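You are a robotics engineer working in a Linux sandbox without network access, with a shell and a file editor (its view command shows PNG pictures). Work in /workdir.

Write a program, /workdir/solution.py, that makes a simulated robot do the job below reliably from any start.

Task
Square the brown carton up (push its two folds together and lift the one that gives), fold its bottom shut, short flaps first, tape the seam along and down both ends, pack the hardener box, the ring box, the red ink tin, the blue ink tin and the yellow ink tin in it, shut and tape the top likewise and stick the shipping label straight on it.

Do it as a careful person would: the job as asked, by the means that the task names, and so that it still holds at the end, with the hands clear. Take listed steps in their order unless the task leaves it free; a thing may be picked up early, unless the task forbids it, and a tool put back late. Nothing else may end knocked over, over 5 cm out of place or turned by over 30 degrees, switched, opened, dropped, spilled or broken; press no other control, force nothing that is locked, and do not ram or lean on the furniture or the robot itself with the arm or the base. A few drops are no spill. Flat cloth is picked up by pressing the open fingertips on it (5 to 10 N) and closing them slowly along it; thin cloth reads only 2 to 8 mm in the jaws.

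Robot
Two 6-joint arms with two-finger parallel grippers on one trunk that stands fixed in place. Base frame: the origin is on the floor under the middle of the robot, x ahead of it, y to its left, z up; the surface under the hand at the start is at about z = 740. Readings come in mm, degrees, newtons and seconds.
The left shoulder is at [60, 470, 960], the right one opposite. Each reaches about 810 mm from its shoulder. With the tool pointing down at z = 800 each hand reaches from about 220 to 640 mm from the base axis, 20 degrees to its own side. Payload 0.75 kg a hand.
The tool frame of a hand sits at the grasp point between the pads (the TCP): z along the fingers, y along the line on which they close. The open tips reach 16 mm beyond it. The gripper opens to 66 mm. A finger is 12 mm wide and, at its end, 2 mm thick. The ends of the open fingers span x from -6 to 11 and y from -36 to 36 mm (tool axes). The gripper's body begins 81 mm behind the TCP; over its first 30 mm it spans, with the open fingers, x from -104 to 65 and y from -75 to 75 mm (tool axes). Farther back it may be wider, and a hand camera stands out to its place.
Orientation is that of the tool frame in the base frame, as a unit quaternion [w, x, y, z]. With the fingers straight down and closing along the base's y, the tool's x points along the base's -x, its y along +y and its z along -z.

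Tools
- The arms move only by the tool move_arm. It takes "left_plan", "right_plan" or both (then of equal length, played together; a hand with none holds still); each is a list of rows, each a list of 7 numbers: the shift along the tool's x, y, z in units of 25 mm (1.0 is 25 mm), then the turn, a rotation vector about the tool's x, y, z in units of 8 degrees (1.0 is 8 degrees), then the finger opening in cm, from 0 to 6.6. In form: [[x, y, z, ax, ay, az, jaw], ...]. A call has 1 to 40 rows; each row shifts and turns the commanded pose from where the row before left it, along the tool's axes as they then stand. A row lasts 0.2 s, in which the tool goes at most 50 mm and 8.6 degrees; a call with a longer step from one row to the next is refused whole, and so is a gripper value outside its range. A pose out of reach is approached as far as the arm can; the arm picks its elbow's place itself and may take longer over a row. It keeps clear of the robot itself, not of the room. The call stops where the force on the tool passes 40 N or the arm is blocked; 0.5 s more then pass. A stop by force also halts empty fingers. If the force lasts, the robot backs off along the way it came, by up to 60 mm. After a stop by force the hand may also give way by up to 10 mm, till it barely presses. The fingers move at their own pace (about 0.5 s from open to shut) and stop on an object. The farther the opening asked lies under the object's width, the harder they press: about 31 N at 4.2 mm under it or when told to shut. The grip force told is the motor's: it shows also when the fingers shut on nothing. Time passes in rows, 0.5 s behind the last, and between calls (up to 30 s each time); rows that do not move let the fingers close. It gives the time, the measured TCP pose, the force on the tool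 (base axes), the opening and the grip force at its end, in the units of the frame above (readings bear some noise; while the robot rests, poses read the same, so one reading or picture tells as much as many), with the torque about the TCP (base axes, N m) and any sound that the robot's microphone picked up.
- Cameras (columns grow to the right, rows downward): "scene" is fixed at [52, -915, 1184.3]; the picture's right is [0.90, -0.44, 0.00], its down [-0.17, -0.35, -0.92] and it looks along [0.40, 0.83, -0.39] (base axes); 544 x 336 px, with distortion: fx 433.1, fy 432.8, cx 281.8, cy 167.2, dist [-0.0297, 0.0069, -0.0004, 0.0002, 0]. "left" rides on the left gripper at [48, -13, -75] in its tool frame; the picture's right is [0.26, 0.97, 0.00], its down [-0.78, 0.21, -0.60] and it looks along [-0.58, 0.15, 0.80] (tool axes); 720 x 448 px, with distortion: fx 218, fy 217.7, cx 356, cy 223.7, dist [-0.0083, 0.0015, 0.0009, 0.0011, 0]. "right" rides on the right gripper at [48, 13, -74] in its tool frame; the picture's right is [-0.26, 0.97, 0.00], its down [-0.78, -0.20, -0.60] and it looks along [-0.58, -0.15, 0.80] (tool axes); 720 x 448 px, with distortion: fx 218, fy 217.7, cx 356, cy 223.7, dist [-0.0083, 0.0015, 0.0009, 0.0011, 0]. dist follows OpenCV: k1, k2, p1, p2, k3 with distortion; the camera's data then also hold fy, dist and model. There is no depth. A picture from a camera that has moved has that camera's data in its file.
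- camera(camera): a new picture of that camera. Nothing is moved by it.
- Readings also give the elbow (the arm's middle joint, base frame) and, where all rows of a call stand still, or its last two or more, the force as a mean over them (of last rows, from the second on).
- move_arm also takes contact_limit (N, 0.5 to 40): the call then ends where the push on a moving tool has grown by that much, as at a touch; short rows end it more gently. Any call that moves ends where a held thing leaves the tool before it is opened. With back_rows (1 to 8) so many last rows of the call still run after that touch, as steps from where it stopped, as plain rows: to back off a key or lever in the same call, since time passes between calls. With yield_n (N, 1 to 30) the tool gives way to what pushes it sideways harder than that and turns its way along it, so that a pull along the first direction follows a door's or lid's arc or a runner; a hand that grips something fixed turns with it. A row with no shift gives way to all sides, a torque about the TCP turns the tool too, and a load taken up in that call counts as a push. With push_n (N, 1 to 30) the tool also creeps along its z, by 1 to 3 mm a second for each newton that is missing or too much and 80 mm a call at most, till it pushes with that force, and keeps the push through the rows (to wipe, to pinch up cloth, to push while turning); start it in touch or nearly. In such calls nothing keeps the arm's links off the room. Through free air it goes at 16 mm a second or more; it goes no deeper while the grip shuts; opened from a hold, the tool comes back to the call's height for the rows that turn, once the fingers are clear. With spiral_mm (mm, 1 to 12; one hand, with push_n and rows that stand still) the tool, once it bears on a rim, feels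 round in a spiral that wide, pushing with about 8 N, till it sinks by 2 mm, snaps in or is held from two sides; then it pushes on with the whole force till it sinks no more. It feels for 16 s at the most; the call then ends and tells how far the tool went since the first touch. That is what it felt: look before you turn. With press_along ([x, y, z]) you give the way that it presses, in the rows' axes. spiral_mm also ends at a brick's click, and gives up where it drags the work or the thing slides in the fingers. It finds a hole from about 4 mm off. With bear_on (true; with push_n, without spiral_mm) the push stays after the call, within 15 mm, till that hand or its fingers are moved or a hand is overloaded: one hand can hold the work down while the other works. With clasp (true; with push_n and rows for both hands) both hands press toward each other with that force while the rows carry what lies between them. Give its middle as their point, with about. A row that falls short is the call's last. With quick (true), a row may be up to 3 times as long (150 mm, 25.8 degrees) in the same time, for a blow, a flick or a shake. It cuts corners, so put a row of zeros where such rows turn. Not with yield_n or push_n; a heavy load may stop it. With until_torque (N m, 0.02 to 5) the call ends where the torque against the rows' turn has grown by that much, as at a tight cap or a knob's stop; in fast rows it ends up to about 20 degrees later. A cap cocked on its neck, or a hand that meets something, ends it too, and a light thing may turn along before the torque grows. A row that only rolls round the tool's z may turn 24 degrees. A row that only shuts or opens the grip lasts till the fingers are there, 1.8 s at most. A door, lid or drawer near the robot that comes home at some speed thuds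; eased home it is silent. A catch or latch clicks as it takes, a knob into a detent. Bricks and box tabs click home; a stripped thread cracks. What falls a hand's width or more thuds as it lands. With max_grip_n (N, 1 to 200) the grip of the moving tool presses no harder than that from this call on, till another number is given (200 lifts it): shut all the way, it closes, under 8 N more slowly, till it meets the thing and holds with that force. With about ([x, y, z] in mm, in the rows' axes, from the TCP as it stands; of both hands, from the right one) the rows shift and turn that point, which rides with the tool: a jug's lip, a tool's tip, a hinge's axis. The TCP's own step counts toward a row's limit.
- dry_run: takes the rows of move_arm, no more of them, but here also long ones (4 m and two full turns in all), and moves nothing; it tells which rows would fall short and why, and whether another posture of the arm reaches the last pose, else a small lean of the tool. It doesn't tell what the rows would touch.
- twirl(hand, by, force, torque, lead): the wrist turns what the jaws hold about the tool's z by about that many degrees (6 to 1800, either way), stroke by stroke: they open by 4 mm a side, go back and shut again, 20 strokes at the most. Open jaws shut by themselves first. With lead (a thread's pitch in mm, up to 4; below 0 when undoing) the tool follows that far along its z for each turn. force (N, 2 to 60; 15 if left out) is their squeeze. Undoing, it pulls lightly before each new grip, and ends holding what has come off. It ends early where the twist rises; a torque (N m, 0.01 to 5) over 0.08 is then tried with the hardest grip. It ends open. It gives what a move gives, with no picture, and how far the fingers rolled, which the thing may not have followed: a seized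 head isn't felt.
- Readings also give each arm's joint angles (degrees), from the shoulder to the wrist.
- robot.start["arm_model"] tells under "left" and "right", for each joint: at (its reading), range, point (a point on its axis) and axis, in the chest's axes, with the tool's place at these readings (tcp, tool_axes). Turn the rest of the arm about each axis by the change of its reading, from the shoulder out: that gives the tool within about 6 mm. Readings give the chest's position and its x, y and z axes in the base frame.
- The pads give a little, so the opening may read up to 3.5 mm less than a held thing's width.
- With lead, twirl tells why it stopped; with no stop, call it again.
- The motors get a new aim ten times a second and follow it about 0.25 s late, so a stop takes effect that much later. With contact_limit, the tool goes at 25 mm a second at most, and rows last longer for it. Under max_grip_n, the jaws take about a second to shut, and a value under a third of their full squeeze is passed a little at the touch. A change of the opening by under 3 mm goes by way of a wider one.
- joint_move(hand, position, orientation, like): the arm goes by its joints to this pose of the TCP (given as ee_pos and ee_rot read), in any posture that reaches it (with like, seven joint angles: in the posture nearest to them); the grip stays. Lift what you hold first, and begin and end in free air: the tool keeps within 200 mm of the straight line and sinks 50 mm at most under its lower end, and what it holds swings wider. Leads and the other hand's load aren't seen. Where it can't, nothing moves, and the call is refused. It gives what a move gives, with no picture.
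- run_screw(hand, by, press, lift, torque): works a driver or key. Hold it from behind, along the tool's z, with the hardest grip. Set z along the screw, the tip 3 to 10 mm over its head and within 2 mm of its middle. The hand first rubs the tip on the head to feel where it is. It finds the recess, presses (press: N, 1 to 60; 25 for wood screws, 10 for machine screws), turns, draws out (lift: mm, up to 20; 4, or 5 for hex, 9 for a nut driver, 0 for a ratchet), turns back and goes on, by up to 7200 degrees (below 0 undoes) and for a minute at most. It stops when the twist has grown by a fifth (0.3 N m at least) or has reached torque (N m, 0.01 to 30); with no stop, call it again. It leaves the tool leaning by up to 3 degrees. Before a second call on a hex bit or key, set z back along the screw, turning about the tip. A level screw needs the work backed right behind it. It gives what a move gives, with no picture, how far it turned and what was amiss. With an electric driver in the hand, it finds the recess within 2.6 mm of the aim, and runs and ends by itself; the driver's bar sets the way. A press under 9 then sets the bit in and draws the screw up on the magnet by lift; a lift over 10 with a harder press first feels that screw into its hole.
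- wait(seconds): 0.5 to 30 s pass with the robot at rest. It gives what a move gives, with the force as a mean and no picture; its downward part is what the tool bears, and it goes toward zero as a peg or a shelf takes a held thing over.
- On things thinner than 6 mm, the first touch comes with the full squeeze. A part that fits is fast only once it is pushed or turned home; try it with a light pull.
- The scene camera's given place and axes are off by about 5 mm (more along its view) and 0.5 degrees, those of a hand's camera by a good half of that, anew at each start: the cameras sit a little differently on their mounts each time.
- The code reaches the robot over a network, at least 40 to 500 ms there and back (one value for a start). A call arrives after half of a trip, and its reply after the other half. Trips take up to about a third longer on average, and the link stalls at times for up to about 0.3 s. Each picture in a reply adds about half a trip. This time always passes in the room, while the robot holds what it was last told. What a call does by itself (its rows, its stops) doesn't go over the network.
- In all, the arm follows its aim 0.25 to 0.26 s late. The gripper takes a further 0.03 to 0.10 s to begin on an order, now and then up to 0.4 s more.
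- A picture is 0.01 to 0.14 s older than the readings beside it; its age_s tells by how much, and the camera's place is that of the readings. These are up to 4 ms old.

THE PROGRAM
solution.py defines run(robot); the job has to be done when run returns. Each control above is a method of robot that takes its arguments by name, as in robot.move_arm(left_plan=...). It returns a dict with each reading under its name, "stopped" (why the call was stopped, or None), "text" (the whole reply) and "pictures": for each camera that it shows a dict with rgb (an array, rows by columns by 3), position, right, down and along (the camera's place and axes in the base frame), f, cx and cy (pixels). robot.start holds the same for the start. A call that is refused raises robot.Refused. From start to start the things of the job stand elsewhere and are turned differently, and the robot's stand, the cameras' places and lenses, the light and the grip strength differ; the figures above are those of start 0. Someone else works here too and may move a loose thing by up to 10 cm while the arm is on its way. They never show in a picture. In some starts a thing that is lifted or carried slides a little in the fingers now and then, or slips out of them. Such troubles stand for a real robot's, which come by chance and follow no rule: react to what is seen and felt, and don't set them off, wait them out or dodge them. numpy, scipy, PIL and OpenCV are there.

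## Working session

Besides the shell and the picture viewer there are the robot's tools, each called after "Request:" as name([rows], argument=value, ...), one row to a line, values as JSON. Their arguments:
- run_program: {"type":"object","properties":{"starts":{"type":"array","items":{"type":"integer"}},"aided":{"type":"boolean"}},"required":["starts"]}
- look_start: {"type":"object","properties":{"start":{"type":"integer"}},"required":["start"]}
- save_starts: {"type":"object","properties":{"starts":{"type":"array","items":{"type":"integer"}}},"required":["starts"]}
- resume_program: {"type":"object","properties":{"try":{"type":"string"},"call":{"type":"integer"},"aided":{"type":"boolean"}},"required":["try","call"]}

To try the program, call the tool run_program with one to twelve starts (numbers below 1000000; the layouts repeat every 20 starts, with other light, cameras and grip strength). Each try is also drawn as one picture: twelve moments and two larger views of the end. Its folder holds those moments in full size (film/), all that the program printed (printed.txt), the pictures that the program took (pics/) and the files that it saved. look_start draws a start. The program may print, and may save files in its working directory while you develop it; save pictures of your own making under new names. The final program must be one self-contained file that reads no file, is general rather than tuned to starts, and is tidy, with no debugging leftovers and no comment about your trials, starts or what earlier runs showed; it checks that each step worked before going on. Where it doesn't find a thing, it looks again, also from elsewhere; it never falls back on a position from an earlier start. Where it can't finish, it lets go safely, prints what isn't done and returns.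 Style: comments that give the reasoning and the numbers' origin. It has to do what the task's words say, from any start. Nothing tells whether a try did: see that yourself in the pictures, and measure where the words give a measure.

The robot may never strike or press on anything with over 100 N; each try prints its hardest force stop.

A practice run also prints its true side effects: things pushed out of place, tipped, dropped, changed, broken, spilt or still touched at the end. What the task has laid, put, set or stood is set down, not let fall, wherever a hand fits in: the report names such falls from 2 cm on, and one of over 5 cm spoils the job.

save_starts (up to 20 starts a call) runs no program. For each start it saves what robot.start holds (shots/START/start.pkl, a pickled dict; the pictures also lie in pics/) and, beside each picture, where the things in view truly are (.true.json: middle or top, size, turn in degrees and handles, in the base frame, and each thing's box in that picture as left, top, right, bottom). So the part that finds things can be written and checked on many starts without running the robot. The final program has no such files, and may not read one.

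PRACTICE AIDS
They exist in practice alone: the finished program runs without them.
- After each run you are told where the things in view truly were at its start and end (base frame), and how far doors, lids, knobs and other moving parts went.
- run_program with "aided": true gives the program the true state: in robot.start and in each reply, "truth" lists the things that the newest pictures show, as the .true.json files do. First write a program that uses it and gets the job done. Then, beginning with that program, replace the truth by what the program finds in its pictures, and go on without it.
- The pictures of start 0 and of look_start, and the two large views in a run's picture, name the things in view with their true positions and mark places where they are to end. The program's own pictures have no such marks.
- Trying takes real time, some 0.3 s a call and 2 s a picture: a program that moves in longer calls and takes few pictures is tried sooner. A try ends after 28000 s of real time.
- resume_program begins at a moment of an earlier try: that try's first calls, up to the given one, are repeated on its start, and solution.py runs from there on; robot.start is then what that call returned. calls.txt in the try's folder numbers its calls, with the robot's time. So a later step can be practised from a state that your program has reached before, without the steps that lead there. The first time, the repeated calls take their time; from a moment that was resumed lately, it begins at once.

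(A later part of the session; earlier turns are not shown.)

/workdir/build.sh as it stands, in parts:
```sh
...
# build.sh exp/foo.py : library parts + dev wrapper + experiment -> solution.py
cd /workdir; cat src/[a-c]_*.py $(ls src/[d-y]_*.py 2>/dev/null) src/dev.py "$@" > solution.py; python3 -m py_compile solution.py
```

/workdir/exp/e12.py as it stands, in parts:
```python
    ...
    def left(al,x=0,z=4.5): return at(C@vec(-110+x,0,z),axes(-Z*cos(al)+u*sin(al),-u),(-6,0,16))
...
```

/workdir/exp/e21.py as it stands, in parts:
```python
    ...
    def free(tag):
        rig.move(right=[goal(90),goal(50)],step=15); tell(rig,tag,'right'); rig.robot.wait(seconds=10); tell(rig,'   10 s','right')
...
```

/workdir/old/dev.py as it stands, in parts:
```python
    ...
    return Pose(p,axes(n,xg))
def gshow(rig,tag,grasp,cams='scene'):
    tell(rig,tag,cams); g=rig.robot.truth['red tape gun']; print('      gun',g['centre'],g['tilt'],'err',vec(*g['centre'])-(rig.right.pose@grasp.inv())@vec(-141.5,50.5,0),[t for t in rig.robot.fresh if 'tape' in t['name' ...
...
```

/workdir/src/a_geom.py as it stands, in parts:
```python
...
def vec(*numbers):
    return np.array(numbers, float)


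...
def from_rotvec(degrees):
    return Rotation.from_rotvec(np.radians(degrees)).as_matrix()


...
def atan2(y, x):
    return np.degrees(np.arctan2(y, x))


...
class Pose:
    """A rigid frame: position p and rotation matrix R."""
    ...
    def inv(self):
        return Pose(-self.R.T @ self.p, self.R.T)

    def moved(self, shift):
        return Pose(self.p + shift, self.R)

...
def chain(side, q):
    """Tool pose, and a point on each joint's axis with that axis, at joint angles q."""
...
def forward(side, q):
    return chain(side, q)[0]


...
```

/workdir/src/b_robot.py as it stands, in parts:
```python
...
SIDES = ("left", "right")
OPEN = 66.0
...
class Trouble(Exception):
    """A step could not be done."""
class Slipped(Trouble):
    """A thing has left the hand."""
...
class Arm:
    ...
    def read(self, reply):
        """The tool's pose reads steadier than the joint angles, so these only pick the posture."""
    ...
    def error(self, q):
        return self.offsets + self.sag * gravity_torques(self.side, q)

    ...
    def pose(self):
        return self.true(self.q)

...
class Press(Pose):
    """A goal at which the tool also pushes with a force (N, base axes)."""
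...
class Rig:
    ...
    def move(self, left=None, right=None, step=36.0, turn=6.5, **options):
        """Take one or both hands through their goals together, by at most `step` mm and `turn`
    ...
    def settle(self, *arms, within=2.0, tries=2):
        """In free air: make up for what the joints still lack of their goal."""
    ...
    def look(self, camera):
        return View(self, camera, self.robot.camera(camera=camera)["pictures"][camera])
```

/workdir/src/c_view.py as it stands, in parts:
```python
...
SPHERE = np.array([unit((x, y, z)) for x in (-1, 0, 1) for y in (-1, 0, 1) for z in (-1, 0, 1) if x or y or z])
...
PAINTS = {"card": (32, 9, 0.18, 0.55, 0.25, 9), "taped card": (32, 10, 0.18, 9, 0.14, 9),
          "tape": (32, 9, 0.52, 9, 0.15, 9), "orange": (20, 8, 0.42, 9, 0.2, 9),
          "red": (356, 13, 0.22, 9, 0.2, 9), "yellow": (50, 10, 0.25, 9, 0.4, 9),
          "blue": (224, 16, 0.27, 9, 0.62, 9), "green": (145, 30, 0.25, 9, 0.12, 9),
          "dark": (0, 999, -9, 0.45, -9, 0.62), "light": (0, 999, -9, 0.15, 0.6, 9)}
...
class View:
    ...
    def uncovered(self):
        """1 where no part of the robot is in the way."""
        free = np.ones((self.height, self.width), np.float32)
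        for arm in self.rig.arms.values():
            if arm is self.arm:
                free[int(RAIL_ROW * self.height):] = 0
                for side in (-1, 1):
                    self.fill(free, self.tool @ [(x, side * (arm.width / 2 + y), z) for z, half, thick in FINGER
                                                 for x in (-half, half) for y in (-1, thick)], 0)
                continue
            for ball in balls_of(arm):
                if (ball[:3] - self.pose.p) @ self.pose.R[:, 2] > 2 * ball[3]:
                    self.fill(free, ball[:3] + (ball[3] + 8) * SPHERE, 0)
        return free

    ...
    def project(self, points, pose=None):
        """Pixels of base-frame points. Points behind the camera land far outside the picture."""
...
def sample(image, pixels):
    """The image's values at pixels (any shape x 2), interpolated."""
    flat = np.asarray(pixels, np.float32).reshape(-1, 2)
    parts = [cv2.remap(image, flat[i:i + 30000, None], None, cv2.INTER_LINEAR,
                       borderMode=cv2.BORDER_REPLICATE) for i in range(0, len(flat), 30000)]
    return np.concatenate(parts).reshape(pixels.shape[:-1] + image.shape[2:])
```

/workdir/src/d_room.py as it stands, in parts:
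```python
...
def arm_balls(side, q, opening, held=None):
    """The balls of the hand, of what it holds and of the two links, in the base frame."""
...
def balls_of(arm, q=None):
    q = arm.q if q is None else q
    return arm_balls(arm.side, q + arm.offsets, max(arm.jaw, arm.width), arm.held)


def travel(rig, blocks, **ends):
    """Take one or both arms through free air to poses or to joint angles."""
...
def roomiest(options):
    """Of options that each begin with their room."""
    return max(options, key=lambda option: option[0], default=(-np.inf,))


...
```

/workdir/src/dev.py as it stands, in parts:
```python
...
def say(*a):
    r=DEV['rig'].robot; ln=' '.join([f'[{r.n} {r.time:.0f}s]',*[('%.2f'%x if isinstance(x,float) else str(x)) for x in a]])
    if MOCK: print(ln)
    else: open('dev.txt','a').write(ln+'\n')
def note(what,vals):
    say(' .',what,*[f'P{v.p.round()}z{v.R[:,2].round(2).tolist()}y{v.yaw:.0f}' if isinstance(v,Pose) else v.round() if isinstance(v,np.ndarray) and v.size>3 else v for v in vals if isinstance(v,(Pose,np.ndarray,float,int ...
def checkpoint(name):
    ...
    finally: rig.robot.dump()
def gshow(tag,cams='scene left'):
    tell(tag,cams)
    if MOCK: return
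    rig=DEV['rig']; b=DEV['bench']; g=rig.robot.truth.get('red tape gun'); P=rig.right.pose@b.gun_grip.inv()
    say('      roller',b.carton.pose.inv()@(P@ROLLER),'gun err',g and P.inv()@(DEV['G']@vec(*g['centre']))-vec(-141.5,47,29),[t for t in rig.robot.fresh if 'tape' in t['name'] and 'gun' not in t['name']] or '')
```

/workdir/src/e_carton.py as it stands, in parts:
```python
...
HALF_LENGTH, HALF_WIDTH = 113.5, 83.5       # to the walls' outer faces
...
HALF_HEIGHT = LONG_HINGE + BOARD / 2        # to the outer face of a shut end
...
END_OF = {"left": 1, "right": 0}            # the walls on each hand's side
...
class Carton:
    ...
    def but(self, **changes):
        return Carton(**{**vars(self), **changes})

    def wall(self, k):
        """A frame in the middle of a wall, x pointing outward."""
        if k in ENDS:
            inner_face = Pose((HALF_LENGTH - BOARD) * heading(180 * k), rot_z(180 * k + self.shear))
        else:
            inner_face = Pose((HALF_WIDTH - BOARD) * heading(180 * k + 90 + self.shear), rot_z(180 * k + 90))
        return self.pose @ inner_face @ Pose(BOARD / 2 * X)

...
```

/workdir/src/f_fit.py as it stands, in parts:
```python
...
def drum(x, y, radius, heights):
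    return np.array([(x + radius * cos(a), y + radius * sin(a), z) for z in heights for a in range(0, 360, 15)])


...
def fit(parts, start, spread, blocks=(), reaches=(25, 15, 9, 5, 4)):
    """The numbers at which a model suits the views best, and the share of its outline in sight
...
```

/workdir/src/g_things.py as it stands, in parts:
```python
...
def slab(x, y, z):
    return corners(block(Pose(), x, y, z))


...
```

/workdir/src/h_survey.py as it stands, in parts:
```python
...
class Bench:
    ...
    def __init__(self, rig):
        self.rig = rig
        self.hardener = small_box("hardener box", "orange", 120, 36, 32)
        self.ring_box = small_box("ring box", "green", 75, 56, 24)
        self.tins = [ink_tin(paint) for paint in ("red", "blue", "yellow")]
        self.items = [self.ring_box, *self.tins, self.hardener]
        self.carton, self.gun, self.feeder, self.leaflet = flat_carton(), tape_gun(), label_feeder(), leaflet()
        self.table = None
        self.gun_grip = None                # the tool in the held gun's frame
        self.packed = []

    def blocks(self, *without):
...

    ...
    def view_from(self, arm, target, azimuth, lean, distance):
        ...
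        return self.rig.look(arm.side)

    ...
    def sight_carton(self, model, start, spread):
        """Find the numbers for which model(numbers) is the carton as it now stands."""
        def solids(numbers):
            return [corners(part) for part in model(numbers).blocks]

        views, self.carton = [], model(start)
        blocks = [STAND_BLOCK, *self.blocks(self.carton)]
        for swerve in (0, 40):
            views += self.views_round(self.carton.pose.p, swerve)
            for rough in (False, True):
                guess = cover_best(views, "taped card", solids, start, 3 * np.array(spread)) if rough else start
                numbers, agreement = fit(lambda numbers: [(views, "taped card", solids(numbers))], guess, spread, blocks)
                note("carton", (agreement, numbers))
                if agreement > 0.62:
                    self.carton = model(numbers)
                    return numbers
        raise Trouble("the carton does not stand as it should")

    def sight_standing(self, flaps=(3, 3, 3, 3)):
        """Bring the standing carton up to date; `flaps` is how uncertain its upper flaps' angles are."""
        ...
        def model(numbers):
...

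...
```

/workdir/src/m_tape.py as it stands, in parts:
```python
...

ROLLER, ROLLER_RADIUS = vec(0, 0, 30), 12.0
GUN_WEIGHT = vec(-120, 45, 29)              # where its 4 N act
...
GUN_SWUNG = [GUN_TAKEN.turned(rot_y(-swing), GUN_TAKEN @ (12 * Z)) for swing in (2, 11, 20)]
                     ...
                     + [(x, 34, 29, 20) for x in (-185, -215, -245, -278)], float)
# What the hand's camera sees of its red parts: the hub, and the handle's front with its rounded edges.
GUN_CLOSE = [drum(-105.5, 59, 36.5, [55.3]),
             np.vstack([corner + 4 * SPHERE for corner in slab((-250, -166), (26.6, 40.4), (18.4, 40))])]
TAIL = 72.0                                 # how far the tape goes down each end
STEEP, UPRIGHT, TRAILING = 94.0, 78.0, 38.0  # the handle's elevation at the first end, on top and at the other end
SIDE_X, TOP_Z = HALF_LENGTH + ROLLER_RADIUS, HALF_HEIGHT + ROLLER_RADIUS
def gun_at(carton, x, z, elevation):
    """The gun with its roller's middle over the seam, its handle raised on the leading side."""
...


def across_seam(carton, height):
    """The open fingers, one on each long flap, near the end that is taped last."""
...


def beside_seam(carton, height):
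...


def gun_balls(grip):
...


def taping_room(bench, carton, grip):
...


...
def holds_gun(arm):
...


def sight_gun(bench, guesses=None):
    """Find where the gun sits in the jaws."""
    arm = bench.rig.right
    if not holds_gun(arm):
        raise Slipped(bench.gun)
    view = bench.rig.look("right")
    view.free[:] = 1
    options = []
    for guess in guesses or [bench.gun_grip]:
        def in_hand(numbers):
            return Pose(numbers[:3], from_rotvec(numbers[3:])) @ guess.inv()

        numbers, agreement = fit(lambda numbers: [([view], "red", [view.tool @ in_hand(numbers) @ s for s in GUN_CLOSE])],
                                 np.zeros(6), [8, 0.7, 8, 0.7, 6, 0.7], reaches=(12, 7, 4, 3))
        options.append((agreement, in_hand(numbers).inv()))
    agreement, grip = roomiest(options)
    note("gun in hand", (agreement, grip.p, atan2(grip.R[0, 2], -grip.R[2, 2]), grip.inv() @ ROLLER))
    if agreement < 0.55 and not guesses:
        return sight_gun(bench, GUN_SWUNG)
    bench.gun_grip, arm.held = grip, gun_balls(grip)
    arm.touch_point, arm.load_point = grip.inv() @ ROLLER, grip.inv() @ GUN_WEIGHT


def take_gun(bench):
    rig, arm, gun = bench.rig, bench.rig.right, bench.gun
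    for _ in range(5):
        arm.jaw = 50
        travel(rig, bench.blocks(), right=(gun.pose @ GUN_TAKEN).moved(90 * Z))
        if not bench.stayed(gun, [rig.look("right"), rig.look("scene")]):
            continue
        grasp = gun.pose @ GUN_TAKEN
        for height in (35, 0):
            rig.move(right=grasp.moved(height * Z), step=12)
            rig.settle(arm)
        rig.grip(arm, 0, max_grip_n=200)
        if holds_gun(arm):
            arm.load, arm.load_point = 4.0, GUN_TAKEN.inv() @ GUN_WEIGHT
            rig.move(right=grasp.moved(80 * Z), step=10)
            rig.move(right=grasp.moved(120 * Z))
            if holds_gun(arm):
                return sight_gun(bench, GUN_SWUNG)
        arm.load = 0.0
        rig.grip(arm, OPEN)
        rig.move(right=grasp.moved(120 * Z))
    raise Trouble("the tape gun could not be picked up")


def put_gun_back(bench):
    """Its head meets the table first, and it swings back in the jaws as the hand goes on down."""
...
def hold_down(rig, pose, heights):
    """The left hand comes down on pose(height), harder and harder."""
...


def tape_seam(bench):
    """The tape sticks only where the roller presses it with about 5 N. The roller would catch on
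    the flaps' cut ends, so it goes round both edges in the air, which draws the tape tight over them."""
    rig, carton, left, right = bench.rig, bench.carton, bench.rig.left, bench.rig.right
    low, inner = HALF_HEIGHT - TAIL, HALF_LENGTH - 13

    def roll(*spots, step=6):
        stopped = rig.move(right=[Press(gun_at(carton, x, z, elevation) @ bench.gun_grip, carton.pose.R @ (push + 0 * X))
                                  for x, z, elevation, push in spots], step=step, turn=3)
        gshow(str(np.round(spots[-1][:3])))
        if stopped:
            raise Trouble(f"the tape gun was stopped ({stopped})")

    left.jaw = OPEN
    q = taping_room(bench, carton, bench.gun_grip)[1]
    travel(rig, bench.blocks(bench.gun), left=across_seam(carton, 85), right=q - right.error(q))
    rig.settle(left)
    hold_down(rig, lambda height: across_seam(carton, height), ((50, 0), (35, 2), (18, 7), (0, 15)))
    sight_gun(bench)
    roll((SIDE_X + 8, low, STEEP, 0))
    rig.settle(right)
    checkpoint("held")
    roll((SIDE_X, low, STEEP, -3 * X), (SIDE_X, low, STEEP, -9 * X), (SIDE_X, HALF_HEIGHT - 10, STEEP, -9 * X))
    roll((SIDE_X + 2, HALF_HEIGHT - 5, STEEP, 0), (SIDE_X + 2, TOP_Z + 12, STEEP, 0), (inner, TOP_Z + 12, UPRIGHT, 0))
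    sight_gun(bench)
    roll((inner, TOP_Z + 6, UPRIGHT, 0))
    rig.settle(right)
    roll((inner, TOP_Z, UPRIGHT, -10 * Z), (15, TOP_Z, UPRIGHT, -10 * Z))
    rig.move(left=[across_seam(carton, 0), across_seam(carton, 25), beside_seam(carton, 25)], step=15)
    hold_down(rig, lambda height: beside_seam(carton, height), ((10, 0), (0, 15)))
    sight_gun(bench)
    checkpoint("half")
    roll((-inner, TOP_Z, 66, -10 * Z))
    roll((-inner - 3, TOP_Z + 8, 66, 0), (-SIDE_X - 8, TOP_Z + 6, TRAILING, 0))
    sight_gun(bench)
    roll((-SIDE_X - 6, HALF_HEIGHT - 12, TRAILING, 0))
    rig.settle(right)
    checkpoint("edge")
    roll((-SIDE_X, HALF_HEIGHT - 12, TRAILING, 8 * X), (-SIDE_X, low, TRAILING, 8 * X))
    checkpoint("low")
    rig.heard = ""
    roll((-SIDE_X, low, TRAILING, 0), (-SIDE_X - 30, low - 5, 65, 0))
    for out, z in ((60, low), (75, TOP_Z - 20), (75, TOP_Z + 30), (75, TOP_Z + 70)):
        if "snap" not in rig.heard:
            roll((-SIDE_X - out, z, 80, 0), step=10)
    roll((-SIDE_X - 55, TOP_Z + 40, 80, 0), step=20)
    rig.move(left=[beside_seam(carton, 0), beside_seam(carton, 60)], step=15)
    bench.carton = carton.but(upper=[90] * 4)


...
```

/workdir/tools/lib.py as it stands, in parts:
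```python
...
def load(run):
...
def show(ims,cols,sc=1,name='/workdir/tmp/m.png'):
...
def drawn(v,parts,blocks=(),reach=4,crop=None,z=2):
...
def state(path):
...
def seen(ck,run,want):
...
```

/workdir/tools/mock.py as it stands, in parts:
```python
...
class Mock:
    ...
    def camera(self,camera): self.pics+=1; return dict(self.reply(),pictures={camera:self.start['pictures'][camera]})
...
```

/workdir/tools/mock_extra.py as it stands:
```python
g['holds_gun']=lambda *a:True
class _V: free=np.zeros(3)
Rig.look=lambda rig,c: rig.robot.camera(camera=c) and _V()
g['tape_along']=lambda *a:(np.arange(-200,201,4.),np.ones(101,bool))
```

View /workdir/tmp/m.png

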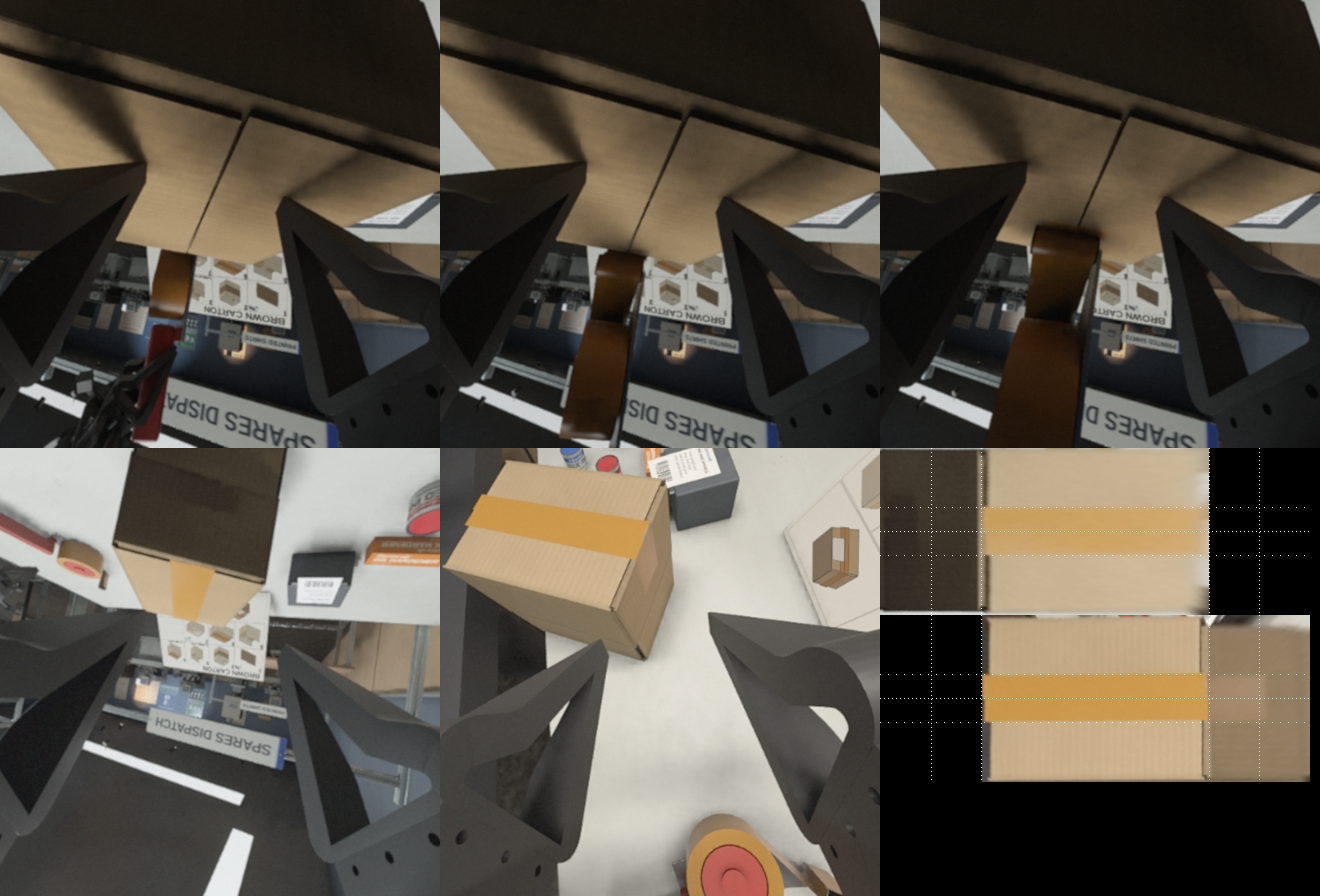

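```bash
cd /workdir; cat > tmp/t25.py <<'E'
exec(open('tools/lib.py').read())
run=sys.argv[1]; D=state(sys.argv[2]); b=D['bench']; R=D['rig'].right; C=b.carton.pose.inv()
st,L=load('runs/'+run)
for e in L:
    r=e['reply']
    if 'right_joint angles' in r: R.read(r)
    g=[t for t in r.get('truth',[]) if 'gun' in t['name']]
    if g and e['call']=='camera' and 'scene' in r['pictures']:
        g=g[0]; c=D['G']@vec(*g['centre']); h=D['G']@vec(*g['handles'][0]); T=R.pose.inv(); d=C@h-C@c
        el=atan2(d[2],-d[0])+atan2(47-29.2,93.4)
        G=gun_at(b.carton,0,0,el); roller=C@(c+G.R@(ROLLER-vec(-141.5,47,29)))
        print(e['n'],'in tool: c',T@c,'h',T@h,'el %.1f'%el,'roller',roller,'tilt',g['tilt'],'w %.1f'%R.width,'F',C.R@R.force,R.q.round())
E
python3 tmp/t25.py 052_start14 052_start14/ck_low.pkl | cut -c1-200
```

```text
195 in tool: c [ 51.3 -19.8  36.4] h [-10.4  -3.3 -34.6] el 95.0 roller [142.8  -9.6 -17.3] tilt 88 w 21.8 F [ 5.   6.7 -3.3] [ 23.  25.  64.  28.  65. -40.]
200 in tool: c [ 50.9 -26.1  35.2] h [ -8.6   1.6 -34.3] el 90.5 roller [127.8  -0.3  43.4] tilt 88 w 23.1 F [-0.2 -6.8 -7.9] [ 26.  26.  52.  25.  75. -30.]
203 in tool: c [ 53.4 -20.9  38.2] h [ -7.1  -3.  -32.6] el 78.8 roller [104.3  -6.4  77.6] tilt 89 w 21.8 F [ 3.2  7.1 -0.8] [ 39.  13.  64.   5.  65. -24.]
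207 in tool: c [ 54.1 -21.1  38.5] h [ -7.1  -3.9 -33.1] el 79.1 roller [102.2  -6.1  73.7] tilt 90 w 21.8 F [ 3.   7.2 -0.8] [ 39.  12.  68.   5.  62. -24.]
210 in tool: c [ 53.4 -20.3  37.4] h [ -8.6  -3.3 -32.4] el 78.8 roller [20.6 -7.1 65.6] tilt 90 w 21.8 F [2.3 4.3 4.7] [ 50.   6.  76.  -4.  58. -11.]
218 in tool: c [ 53.6 -21.1  35.8] h [ -8.8  -2.2 -32.9] el 65.2 roller [-91.5  -5.1  66.3] tilt 91 w 21.8 F [ 3.2 -3.6  0.6] [ 78.   8.  79. -37.  62.  20.]
221 in tool: c [ 54.5 -22.   36. ] h [ -8.7  -4.  -33.1] el 38.3 roller [-131.4   -6.5   77. ] tilt 91 w 21.8 F [ 4.8 -4.4 -5.7] [ 99.  25.  69. -65.  81.  30.]
225 in tool: c [ 54.6 -21.   35.9] h [ -8.2  -4.5 -33. ] el 39.2 roller [-133.7   -7.9   45.7] tilt 90 w 21.8 F [-1.  -1.1 -3.6] [ 99.  26.  72. -66.  80.  34.]
230 in tool: c [ 57.4 -13.6  38.8] h [ -7.2  -7.9 -31.2] el 44.6 roller [-125.5   -5.4  -27.3] tilt 89 w 23.1 F [-6.6  0.1 -1.2] [ 97.  29.  79. -68.  76.  41.]
234 in tool: c [ 54.1 -13.6  39.4] h [ -7.2  -6.8 -32.5] el 72.0 roller [-174.9   -4.8  -26.6] tilt 91 w 23.1 F [-2.4  4.4 -3.1] [ 86.  14.  86. -46.  59.  37.]
237 in tool: c [ 53.9 -14.2  39.9] h [ -6.4  -7.  -34.3] el 86.9 roller [-197.9   -5.3  110.6] tilt 92 w 23.1 F [ 0.3 -5.4 -8.7] [ 77.  10.  62. -21.  73.  16.]
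246 in tool: c [ 57.2 -13.4  35.4] h [-16.7   3.2 -22.3] el 10.8 roller [ 425.4 -343.5 -174.2] tilt 0 w 21.8 F [-4.6 -1.8  7.8] [-24.  25. 140. 126.  30.  24.]
250 in tool: c [  0.4 -13.9 104.2] h [-73.5   2.8  46.4] el 10.8 roller [ 425.4 -343.5 -174.2] tilt 0 w 49.6 F [-1.1  0.3 -2.6] [-24.   6. 140.  81.  24.  73.]
```

```bash
cd /workdir; cat runs/036_start4/printed.txt | cut -c1-220 | head -30; grep -E "\[(22[35]) " runs/050_start14/dev.txt | cut -c1-150;  python3 tmp/t25.py 050_start14 052_start14/ck_low.pkl | cut -c1-160 | sed -n 9,13p
```

```text
[227] F3: L err[2.7 1.  1.5] F[-2.  3. 23.] w65 R err[0.3 1.3 1. ] F[ 2. -2. -8.] w22 | C[289, -164, 871] y-74 t90 W 90/90? B 94 93 90 90 T 0? -0? -0? 3
      gun [420.0, -333.0, 990.0] 89 err [-0.7 -0.6  0.7] []
      lack (array([-0.2, -1.8, -1.1]), array([-0.1, -0.4, -0.3]))
[231] F6: L err[2.5 1.3 1.8] F[-2.  3. 22.] w65 R err[-1.5  3.4  1. ] F[ 2. -4. -7.] w22 | C[289, -164, 871] y-74 t90 W 90/90? B 94 93 90 90 T 0? -0? -0? 3
      gun [419.0, -332.0, 1006.0] 89 err [ 0.3 -2.1  1.6] []
      lack (array([ 1.6, -4.9, -1.5]), array([ 0.4, -1. , -0.4]))
[232] heard rip
[234] heard rip
[235] F9: L err[2.5 0.9 2.1] F[-2.  4. 22.] w65 R err[-3.6  8.3  0.7] F[ 2. -5. -8.] w22 | C[289, -164, 871] y-74 t90 W 90/90? B 94 93 90 90 T 0? -0? -0? 3
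      gun [417.0, -328.0, 1020.0] 89 err [ 0.6 -4.   1. ] []
      lack (array([  4.5, -12.6,  -2.3]), array([ 0.7, -2.7, -0.1]))
[239] F12: L err[2.5 0.9 2.1] F[-2.  4. 22.] w65 R err[-5.8 11.7  1.5] F[ 2. -6. -8.] w23 | C[289, -164, 871] y-74 t90 W 90/90? B 94 93 90 90 T 0? -0? -0? 3
      gun [415.0, -326.0, 1036.0] 89 err [ 1.3 -6.1  1.2] []
      lack (array([  7.1, -18.2,  -3.9]), array([ 1.3, -3.8, -0.5]))
CHECKPOINT wall call 240 t=308.9
[242] up: L err[2.5 0.9 2.1] F[-2.  3. 21.] w65 R err[-5.2  8.9  5.2] F[-3. -1. -6.] w22 | C[289, -164, 871] y-74 t90 W 90/90? B 94 93 90 90 T 0? -0? -0? 3
      gun [416.0, -327.0, 1059.0] 90 err [ 0.8 -3.9  0.6] []
      lack (array([  5.4, -14.2,  -7. ]), array([ 1.4, -2.5, -2.2]))
[244] free: L err[2.7 0.7 2.2] F[-1.  3. 21.] w65 R err[-0.2  1.3 -0.8] F[-3. -2. -6.] w22 | C[289, -164, 871] y-74 t90 W 90/90? B 94 93 90 90 T 0? -0? -0? 3
      gun [420.0, -335.0, 1082.0] 89 err [-0.4 -2.2 -0.5] []
      lack (array([ 0. , -0.5,  1.1]), array([-0.2, -0.3,  0.6]))
CHECKPOINT free call 245 t=312.9
[223 340s] [-148.  -33.   88.]: L err[-0.   0.2 -0.7] F[ 0.  1. 20.] w65 R err[-24.8  12.4  24.9] F[-6.  6.  8.] w23 | C[381. -80. 871.] y-27.7 W 91/9
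[223 340s]       roller [-178.8   10.7   -7.6] gun err [-2.7 -3.5 10.2] 
[225 341s] [-138.  -35.   88.]: L err[ 0.1  0.2 -0.7] F[ 0.  1. 19.] w65 R err[-28.4  15.1  28.4] F[-9.  7.  8.] w24 | C[381. -80. 871.] y-27.7 W 91/9
[225 341s]       roller [-176.1   12.4   -5.8] gun err [-2.5 -5.4 11. ] 
220 in tool: c [ 56.9 -13.8  39.7] h [ -5.3  -7.5 -32.3] el 43.9 roller [-123.8   -5.4  -14.4] tilt 90 w 23.1 F [-4.7  1.6 -1.5] [ 97.  29.  78. -67.  78.  39.]
223 in tool: c [ 56.8 -11.8  36.7] h [ -8.8  -5.3 -32.2] el 96.2 roller [-199.3   -6.7    0.9] tilt 91 w 22.8 F [-8.6  2.6  8. ] [69.  4. 93. -9. 42. 13.]
225 in tool: c [ 57.6 -10.   36.4] h [ -8.1  -6.2 -32.3] el 98.4 roller [-202.1   -6.6    4.4] tilt 91 w 23.5 F [-11.5   1.8   8.3] [68.  4. 93. -8. 42. 11.]
227 in tool: c [ 54.9 -13.3  38.8] h [ -5.8  -5.8 -32.9] el 85.7 roller [-191.3   -7.7  102.9] tilt 91 w 22.8 F [ 1.4 -4.9 -7.5] [ 77.  10.  64. -22.  72.  17.]
230 in tool: c [ 55.3 -14.3  39.5] h [ -5.9  -6.4 -33. ] el 85.8 roller [-191.7   -7.7  102. ] tilt 91 w 22.8 F [ 0.4 -3.7 -7.2] [ 77.  10.  64. -22.  72.  17.]
```

```bash
cd /workdir; sed -n 1,58p src/h_survey.py; cat > tmp/t26.py <<'E'
exec(open('tools/lib.py').read())
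D,b,V=seen('052_start14/ck_low.pkl','052_start14',[185,193,205,215,223]); R=D['rig'].right
np.set_printoptions(precision=2); print(R.sag,D['rig'].left.sag)
print(np.mean([pickle.load(open(f'tmp/cal{s}.pkl','rb'))['cal'][k][1] for s in range(20) for k in SIDES],0))
np.set_printoptions(precision=1)
rows=[]
for r in V:
    r.free[:]=1; g=[t for t in r.truth if 'gun' in t['name']][0]; c=D['G']@vec(*g['centre']); h=D['G']@vec(*g['handles'][0])
    H=lambda n: r.tool@Pose(n[:3],from_rotvec(n[3:6]))@GUN_SWUNG[1].inv()
    n,a=fit(lambda n:[([r],'red',[H(n)@s for s in GUN_CLOSE])],np.zeros(6),[8,2,8,3,6,3],reaches=(12,7,4,3))
    G=H(n); tool,pts,ax=chain('right',r.q); tq=(np.cross((G@GUN_WEIGHT-pts)/1000,-4*Z)*ax).sum(1)
    P=R.base@forward('right',r.q+R.error(r.q)+R.sag*tq)@r.tool.inv()@G
    print(r.n,tq,'err',c-G@vec(-141.5,46.5,29),h-G@vec(-235,29.5,29),'with payload',c-P@vec(-141.5,46.5,29),h-P@vec(-235,29.5,29))
E
python3 tmp/t26.py
```

```text
# ----------------------------------------------------------------------------------------------
# Survey and calibration
# ----------------------------------------------------------------------------------------------

# The ends of the open fingers as the hands' own cameras show them.
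FINGER_ENDS = [np.array([(x, side * (OPEN / 2 + y), z) for z, xs, ys in ((18.5, (-3, 7.1), (1, 2.5)), (-14, (-9.4, 15), (1, 12.3)))
                         for x in xs for y in ys]) for side in (-1, 1)]


def whiten(rig, views):
    """Take the light grey table as each camera's white."""
    spots = np.array([(x, y, TABLE) for x in range(320, 600, 10) for y in range(-700, 350, 10)])
    for camera in rig.white:
        colours = []
        for view in views:
            if view.camera == camera:
                pixels = view.project(spots)
                colours.append(sample(view.rgb, pixels)[view.inside(pixels) & (sample(view.free, pixels) > 0.99)])
        colours = np.vstack(colours)
        low, high = colours.min(1), colours.max(1)
        rig.white[camera] = np.median(colours[(low > 0.75 * high) & (low > 90) & (high < 250)], axis=0)


def portrait(views):
    """The fingers against a bright ground: each pixel at its brightest in the views of one hand."""
    view = copy.copy(views[0])
    view.rgb, view.paints = np.max([v.rgb for v in views], axis=0), {}
    view.free = np.ones_like(view.free)
    return view


def calibrate(rig, views, place):
    """Fit the errors of joints and camera mounts, with the flat carton's place, to its outline.
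    The spreads are the sizes that such errors are said to have."""
    joints, sag, base, mount = [1.2] * 3 + [2.5] * 3, [0.1, 0.15, 0.5, 0.3], [5, 5, 5, 0.3, 0.3], [2, 2, 3] + [0.2] * 3
    spread = [30, 30, 8] + 2 * (joints + sag + base + mount) + [5, 5, 10, 0.5, 0.5, 0.5]

    portraits = [portrait([view for view in views if view.camera == side]) for side in SIDES]

    def parts(numbers):
        _, left, right, scene = np.split(numbers, [3, 24, 45])
        for arm, own in ((rig.left, left), (rig.right, right)):
            arm.offsets, arm.sag = own[:6], np.r_[0, own[6:10], 0]
            arm.base = Pose(own[10:13]).turned(from_rotvec(np.r_[own[13:15], 0]), SHOULDER[arm.side])
            rig.mounts[arm.side] = Pose(own[15:18], from_rotvec(own[18:]))
        rig.mounts["scene"] = Pose(scene[:3], from_rotvec(scene[3:]))
        for view in views + portraits:
            view.place()
        return ([(views, "card", [on_table(*numbers[:3]) @ solid for solid in FLAT])]
                + [([view], "dark", [view.tool @ end for end in FINGER_ENDS]) for view in portraits])

    numbers, agreement = fit(parts, np.r_[place, np.zeros(48)], spread, [STAND_BLOCK],
                             reaches=(45, 30, 20, 12, 7, 4, 4))
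    parts(numbers)
    return numbers[:3], agreement

[0.   0.05 0.04 0.4  0.11 0.  ] [ 0.    0.02  0.01  0.1  -0.    0.  ]
[0.   0.02 0.03 0.19 0.06 0.  ]
185 [ 0.   1.7  1.4 -0.3 -0.1  0. ] err [ 0.5 -0.4 -0.6] [ 0.  -0.3 -1.2] with payload [ 2.  -2.7  1.3] [ 1.4 -2.5  0.5]
193 [ 0.   2.3  1.6 -0.3  0.3  0. ] err [ 2.  -8.6  2. ] [ 5.4 -5.7  2. ] with payload [ 1.4 -8.1  4.3] [ 4.5 -5.7  4.2]
205 [0.  2.2 1.7 0.  0.5 0.1] err [ 2.7 -6.3  3.3] [ 1.9 -7.7  3.2] with payload [ 2.3 -6.9  5.1] [ 1.2 -8.4  4.9]
215 [0.  2.1 1.7 0.1 0.5 0.1] err [ 2.7 -8.6  5.6] [ 1.1 -8.1  5.3] with payload [ 2.5 -8.6  7.1] [ 0.7 -8.6  6.8]
223 [ 0.   1.8  1.1  0.9 -0.1  0.2] err [-2.6 -7.2  7.8] [-1.6 -5.   8.2] with payload [-1.5 -7.6 10.1] [-0.8 -5.7 10.2]
```

```bash
cd /workdir; cat > tmp/t26.py <<'E'
exec(open('tools/lib.py').read())
PAINTS['roll']=(30,12,0.55,9,0.05,9)
ims=[]
FAR=[drum(-105.5,59,36.5,[55.3]),np.vstack([corner + 4 * SPHERE for corner in slab((-288, -166), (26.6, 40.4), (18.4, 40))])]
ROLL=[drum(-105.5,59,54.6,[7,55.5])]
for run,calls in (('052_start14',[193,195,196]),('052_start14',[203,204,205]),('052_start14',[221,222,223])):
    D,b,V=seen('052_start14/ck_low.pkl',run,calls); V={v.camera:v for v in V}; r=V['right']; r.free[:]=1
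    st,L=load('runs/'+run); R=D['rig'].right; R.read([e for e in L if e['n']<V['scene'].n and e['call']=='move_arm'][-1]['reply']); tool=R.pose
    g=[t for t in V['scene'].truth if 'gun' in t['name']][0]; c=D['G']@vec(*g['centre'])
    H=lambda n: Pose(n[:3],from_rotvec(n[3:6]))@GUN_SWUNG[1].inv()
    W=lambda n: (tool@H(n)).moved(n[6:])
    parts=lambda n:[([r],'red',[r.tool@H(n)@s for s in GUN_CLOSE]),([V['scene']],'red',[W(n)@s for s in FAR]),([V['left']],'red',[W(n)@FAR[1]]),([V['left']],'roll',[W(n)@s for s in ROLL])]
    for v in (V['scene'],V['left']):
        R.held=None; v.rig.left.read([e for e in L if e['n']<v.n and e['call']=='move_arm'][-1]['reply']); v.free=v.uncovered()
    n,a=fit(parts,np.zeros(9),[8,2,8,3,6,3,6,6,6],b.carton.but(upper=[90]*4).blocks,reaches=(15,9,5,4,3))
    C=b.carton.pose.inv()
    print(n,'%.2f'%a,'err',C.R@(c-W(n)@vec(-141.5,46.5,29)),'roller',C@(W(n)@ROLLER))
    P=parts(n); ims+=[drawn(V['left'],[p[1:] for p in P[2:]],z=2,crop=200),drawn(V['scene'],[P[1][1:]],z=2,crop=200)]
show(ims[::2]+ims[1::2],3)
E
python3 tmp/t26.py
```

```text
[ 1.5 -1.  -2.1  1.  -1.8 -0.5  0.8 -6.9  2.8] 0.71 err [ 0.7 -0.1 -1.5] roller [147.2  -8.3 -17.7]
[ 2.8 -1.5  1.7 -0.1  0.7 -0.7  2.7 -5.3  2.2] 0.70 err [ 0.3 -1.7  1.2] roller [105.4 -10.2  76.5]
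[ 3.3 -0.9  1.9  0.3  0.2 -0.8  1.5 -0.8  3. ] 0.66 err [ 0.2 -7.9  4.7] roller [-129.9    6.1   73.6]
```

View /workdir/tmp/m.png

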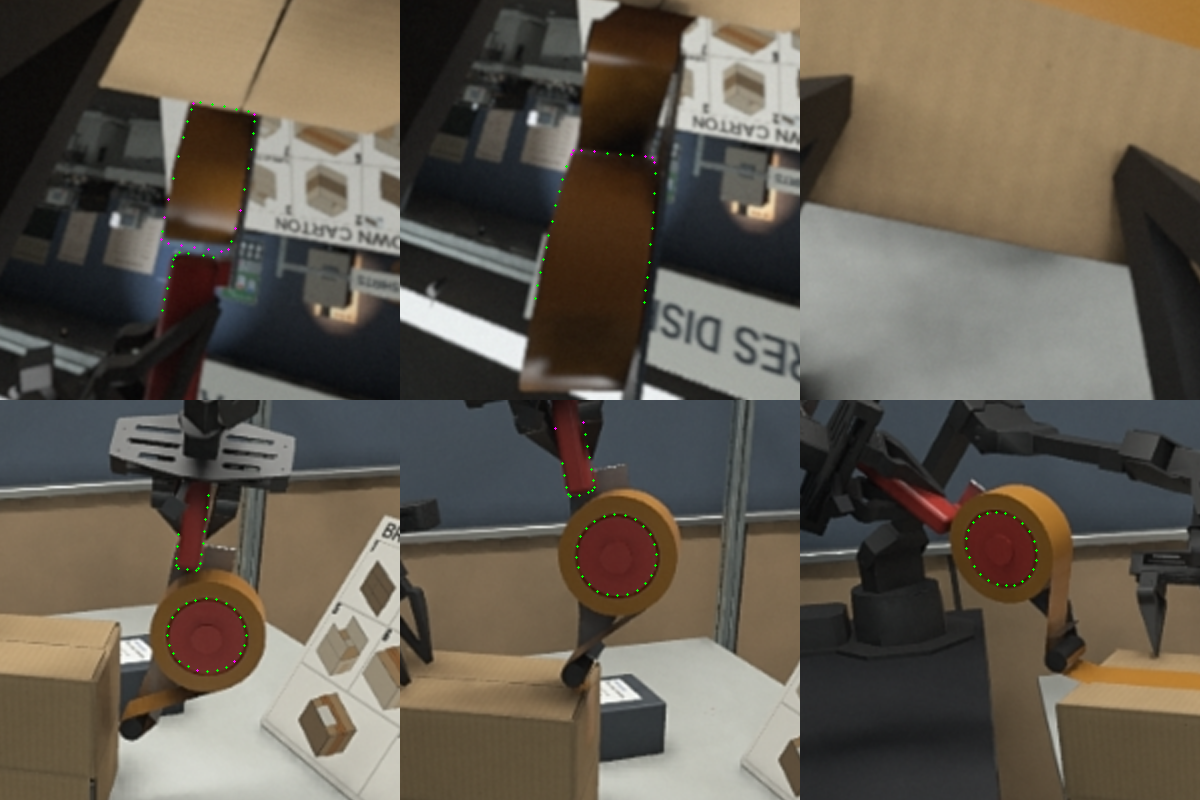

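```bash
cd /workdir
python3 - <<'E'
p='src/c_view.py'; s=open(p).read()
s=s.replace('"tape": (32, 9, 0.52, 9, 0.15, 9)','"tape": (30, 12, 0.55, 9, 0.05, 9)')
s=s.replace("for ball in balls_of(arm):","for ball in arm_balls(arm.side, arm.q + arm.offsets, arm.width):")
open(p,'w').write(s)
p='src/h_survey.py'; s=open(p).read()
s=s.replace("        self.gun_grip = None                # the tool in the held gun's frame\n","        self.gun_grip = None                # the tool in the held gun's frame\n        self.gun_shift = np.zeros(3)        # how far the loaded hand is off its reading\n")
open(p,'w').write(s)
p='src/dev.py'; s=open(p).read()
s=s.replace("P=rig.right.pose@b.gun_grip.inv()","P=(rig.right.pose@b.gun_grip.inv()).moved(b.gun_shift)").replace("cams='scene left'","cams='scene'")
open(p,'w').write(s)
p='src/m_tape.py'; s=open(p).read()
a=s.index("# What the hand's camera sees"); b=s.index('TAIL =')
s=s[:a]+'''HUB, ROLL = drum(-105.5, 59, 36.5, [55.3]), drum(-105.5, 59, 54.6, [7, 55.5])
# The handle with its rounded edges, and the part of it that lies ahead of the hand's camera.
HANDLE, HANDLE_FRONT = (np.vstack([corner + 4 * SPHERE for corner in slab((end, -166), (26.6, 40.4), (18.4, 40))])
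                        for end in (-288, -250))
'''+s[b:]
s=s.replace("vec(0, 0, 30), 12.0","vec(0, 0, 31), 12.0").replace("TAIL = 72.0 ","TAIL = 66.0 ")
a=s.index("def sight_gun"); b=s.index('def take_gun')
s=s[:a]+'''def sight_gun(bench, cameras=(), guesses=None):
    """Find where the gun sits in the jaws and, with other cameras, where the loaded hand is."""
    rig, arm, options = bench.rig, bench.rig.right, []
    if not holds_gun(arm):
        raise Slipped(bench.gun)
    own, others = rig.look("right"), [rig.look(camera) for camera in cameras]
    own.free[:] = 1
    for guess in guesses or [bench.gun_grip]:
        def in_hand(numbers):
            return Pose(numbers[:3], from_rotvec(numbers[3:6])) @ guess.inv()

        def parts(numbers):
            read = own.tool @ in_hand(numbers)
            true = read.moved(numbers[6:])
            return [([own], "red", [read @ HUB, read @ HANDLE_FRONT]), (others[:1], "red", [true @ HUB, true @ HANDLE]),
                    (others[1:], "red", [true @ HANDLE]), (others[1:], "tape", [true @ ROLL])]

        numbers, agreement = fit(parts, np.r_[np.zeros(6), bench.gun_shift], [8, 2, 8, 3, 6, 3, 5, 5, 5],
                                 bench.carton.but(upper=[90] * 4).blocks, reaches=(14, 9, 5, 3))
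        options.append((agreement, in_hand(numbers).inv(), numbers[6:]))
    agreement, grip, shift = roomiest(options)
    note("gun in hand", (agreement, grip.p, atan2(grip.R[0, 2], -grip.R[2, 2]), grip.inv() @ ROLLER, shift))
    if agreement < 0.5 and not guesses:
        return sight_gun(bench, cameras, GUN_SWUNG)
    bench.gun_grip, bench.gun_shift, arm.held = grip, shift, gun_balls(grip)
    arm.touch_point, arm.load_point = grip.inv() @ ROLLER, grip.inv() @ GUN_WEIGHT


'''+s[b:]
s=s.replace("return sight_gun(bench, GUN_SWUNG)","return sight_gun(bench, guesses=GUN_SWUNG)")
a=s.index("def tape_seam")
s=s[:a]+'''def tape_seam(bench):
    """The tape sticks only where the roller presses it with over 3 N, and is then heard ripping
    off the roll. The roller would catch on the flaps' cut ends, so it goes round both edges in the
    air, which draws the tape tight over them. Gives whether tape was heard on both end walls."""
    rig, carton, left, right = bench.rig, bench.carton, bench.rig.left, bench.rig.right
    low, inner = HALF_HEIGHT - TAIL, HALF_LENGTH - 12

    def roll(*spots, step=6):
        rig.heard = ""
        stopped = rig.move(right=[Press(gun_at(carton, x, z, elevation).moved(-bench.gun_shift) @ bench.gun_grip,
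                                        carton.pose.R @ (push + 0 * X)) for x, z, elevation, push in spots], step=step, turn=3)
        heard = rig.heard
        gshow(str(np.round(spots[-1][:3])))
        if not holds_gun(right):
            raise Slipped(bench.gun)
        if stopped:
            raise Trouble(f"the tape gun was stopped ({stopped})")
        return heard

    def along_wall(end, start, finish, elevation):
        # Pushed sideways, the gun gives in the jaws by about 20 mm at the roller.
        for push in (6, 8, 10):
            roll((end * (SIDE_X + 7), start, elevation, 0))
            rig.settle(right)
            pressed = end * (SIDE_X - 20)
            rips = roll((pressed, start, elevation, -end * push * X)).count("rip")
            rips += roll((pressed, finish, elevation, -end * push * X), step=3.2).count("rip")
            roll((end * (SIDE_X + 2), finish, elevation, 0))
            if rips >= 2:
                return True
        return False

    left.jaw = OPEN
    q = taping_room(bench, carton, bench.gun_grip)[1]
    travel(rig, bench.blocks(bench.gun), left=across_seam(carton, 85), right=q - right.error(q))
    rig.settle(left)
    hold_down(rig, lambda height: across_seam(carton, height), ((50, 0), (35, 2), (18, 7), (0, 15)))
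    sight_gun(bench, ("scene", "left"))
    first = along_wall(1, low, HALF_HEIGHT - 10, STEEP)
    roll((SIDE_X + 2, TOP_Z + 10, STEEP, 0), (inner, TOP_Z + 10, UPRIGHT, 0))
    sight_gun(bench, ("scene", "left"))
    roll((inner, TOP_Z + 6, UPRIGHT, 0))
    rig.settle(right)
    roll((inner, TOP_Z, UPRIGHT, -10 * Z), (15, TOP_Z, UPRIGHT, -10 * Z))
    # The roller and the tape now keep the flaps shut, while the left hand makes way.
    rig.move(left=[across_seam(carton, 0), across_seam(carton, 25), beside_seam(carton, 25)], step=15)
    hold_down(rig, lambda height: beside_seam(carton, height), ((10, 0), (0, 15)))
    sight_gun(bench)
    roll((-inner - 6, TOP_Z, 66, -10 * Z))
    roll((-inner - 6, TOP_Z + 6, 66, 0), (-SIDE_X - 8, TOP_Z + 2, TRAILING, 0))
    sight_gun(bench, ("scene",))
    checkpoint("edge")
    last = along_wall(-1, HALF_HEIGHT - 6, low + 8, TRAILING)
    # Tipped up and drawn away, the gun parts the tape.
    roll((-SIDE_X - 30, low, 65, 0), (-SIDE_X - 70, HALF_HEIGHT, 80, 0), (-SIDE_X - 60, TOP_Z + 55, 80, 0), step=10)
    rig.move(left=[beside_seam(carton, 0), beside_seam(carton, 60)], step=15)
    bench.carton = carton.but(upper=[90] * 4)
    return first and last


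def seam_shows_tape(views, carton):
    """Tape is much redder against blue than the card beside it. Glare may hide it in one view."""
    along, across = np.meshgrid(np.arange(-100, 101, 5.0), np.arange(-48, 49, 4.0))
    points = carton.pose @ np.stack([along, across, np.full(along.shape, HALF_HEIGHT)], -1)
    shows, off = np.zeros(along.shape[1], bool), np.abs(across[:, 0])
    for view in views:
        colours = sample(np.float32(view.rgb), view.project(points)) + 1
        warmth = np.log(colours[..., 0] / colours[..., 2])
        shows |= np.median(warmth[off < 13], axis=0) - np.median(warmth[off > 33], axis=0) > 0.25
    note("seam", (shows.mean(),))
    return shows.mean() > 0.92
'''
s=s.replace("94.0, 78.0, 38.0","94.0, 78.0, 34.0")
open(p,'w').write(s)
p='src/h_survey.py'; s=open(p).read()
s=s.replace('''                    self.carton = model(numbers)
                    return numbers''','''                    self.carton, self.carton_views = model(numbers), views
                    return numbers''').replace("        self.table = None\n","        self.table, self.carton_views = None, []\n")
open(p,'w').write(s)
E
cat > exp/p5.py <<'E'

RESUME='049_start14/ck_gun.pkl'
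def main(bench):
    bench.gun_shift=np.zeros(3)
    sight_gun(bench,guesses=GUN_SWUNG)
    say(tape_seam(bench))
    put_gun_back(bench); bench.sight_standing(); seam_shows_tape(bench.carton_views,bench.carton); checkpoint('back')
    c=bench.carton
    for side,k in END_OF.items(): bench.view_from(bench.rig.arms[side], c.wall(k) @ (30 * Z), c.wall(k).yaw, 45, 270)
E
sed -i '$d' tools/mock_extra.py; cat >> tools/mock_extra.py <<'E'
g['seam_shows_tape']=lambda *a:True
_rep=Mock.reply; Mock.reply=lambda m:dict(_rep(m),heard='rip rip')
_say=g['say']; g['say']=lambda *a: a[0]=='heard' or _say(*a)
E
./build.sh exp/p5.py; python3 tools/mock.py -q 14
```

```text
14 mock: robot time 100 s, 34 calls, 17 pics, cpu 1.1 s
```

Request:
resume_program(try="049_start14", call=184, aided=true)

```text
start 14: the program ran to its end; ended at 386 s after 75 calls; force stops 0; side effects: none; picture: runs/053_start14/film.png
truly, at the start (base frame, mm): brown carton middle [430.0, -120.0, 742.0], turned -90.0 degrees; hardener box middle [532.0, 246.0, 756.0], turned 84.0 degrees; brown carton inside top [385.0, -120.0, 823.0], turned -90.0 degrees; ring box middle [452.0, 120.0, 752.0], turned -109.0 degrees; ink tin middle [364.0, 134.0, 760.0], turned 41.0 degrees; ink tin middle [356.0, 317.0, 760.0], turned -73.0 degrees; ink tin middle [320.0, 224.0, 760.0], turned -2.0 degrees; shipping label middle [570.0, 110.0, 815.0], turned -90.0 degrees; brown carton left bottom flap middle [343.0, -90.0, 748.0], turned to 0.0 degrees (shut 90.0, open 0.0); brown carton front bottom flap middle [339.0, -120.0, 742.0], turned to 0.0 degrees (shut 90.0, open 0.0); brown carton left wall middle [430.0, -90.0, 748.0], turned to 2.0 degrees (shut 90.0, open 0.0); brown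 carton back bottom flap middle [339.0, -280.0, 751.0], turned to 0.0 degrees (shut 90.0, open 0.0); label feeder middle [596.0, 110.0, 777.0], turned -90.0 degrees; brown carton left top flap middle [517.0, -90.0, 748.0], turned to 0.0 degrees (shut 90.0, open 0.0); brown carton back wall middle [430.0, -280.0, 751.0], turned to 178.0 degrees (shut 90.0, open 0.0); brown carton front top flap middle [521.0, -120.0, 742.0], turned to 0.0 degrees (shut 90.0, open 0.0)
truly, at the end (base frame, mm): brown carton middle [339.0, -152.0, 871.0], turned -30.0 degrees; hardener box middle [532.0, 246.0, 756.0], turned 84.0 degrees; brown carton inside top [379.0, -81.0, 916.0], turned -30.0 degrees; ring box middle [476.0, 384.0, 752.0], turned -109.0 degrees; ink tin middle [432.0, 233.0, 760.0], turned 41.0 degrees; ink tin middle [356.0, 317.0, 760.0], turned -73.0 degrees; ink tin middle [320.0, 224.0, 760.0], turned -2.0 degrees; shipping label middle [570.0, 110.0, 815.0], turned -90.0 degrees; brown carton left bottom flap middle [317.0, -45.0, 915.0], turned to 94.1 degrees (shut 90.0, open 0.0); brown carton right bottom flap middle [440.0, -116.0, 915.0], turned to 94.4 degrees (shut 90.0, open 0.0); brown carton left wall middle [281.0, -26.0, 871.0], turned to 90.6 degrees (shut 90.0, open 0.0); brown carton right wall middle [476.0, -136.0, 871.0], turned to 90.6 degrees (shut 90.0, open 0.0); brown carton front bottom flap middle [359.0, -117.0, 922.0], turned to 90.4 degrees (shut 90.0, open 0.0); brown carton back bottom flap middle [398.0, -44.0, 922.0], turned to 90.5 degrees (shut 90.0, open 0.0); brown carton left top flap middle [281.0, -26.0, 784.0], turned to -0.0 degrees (shut 90.0, open 0.0); brown carton right top flap middle [476.0, -136.0, 784.0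], turned to -0.0 degrees (shut 90.0, open 0.0)
truly, parts that move: brown carton left bottom flap turns from 90 (shut) to 0 (open) degrees: 0 at the start, 0 to 94.2 on the way, 94.1 at the end; brown carton front bottom flap turns from 90 (shut) to 0 (open) degrees: 0 at the start, 0 to 90.5 on the way, 90.4 at the end; brown carton left wall turns from 90 (shut) to 0 (open) degrees: 2 at the start, 2 to 90.8 on the way, 90.6 at the end; brown carton back bottom flap turns from 90 (shut) to 0 (open) degrees: 0 at the start, 0 to 90.5 on the way, 90.5 at the end; brown carton left top flap turns from 90 (shut) to 0 (open) degrees: 0 at the start, 0 to 0 on the way, -0 at the end; brown carton back wall turns from 90 (shut) to 0 (open) degrees: 178 at the start, 89.2 to 178 on the way, 89.4 at the end; brown carton front top flap turns from 90 (shut) to 0 (open) degrees: 0 at the start, 0 to 2.1 on the way, 1.8 at the end; brown carton right bottom flap turns from 90 (shut) to 0 (open) degrees: 94.4 at the start, 94.4 to 94.4 on the way, 94.4 at the end
```

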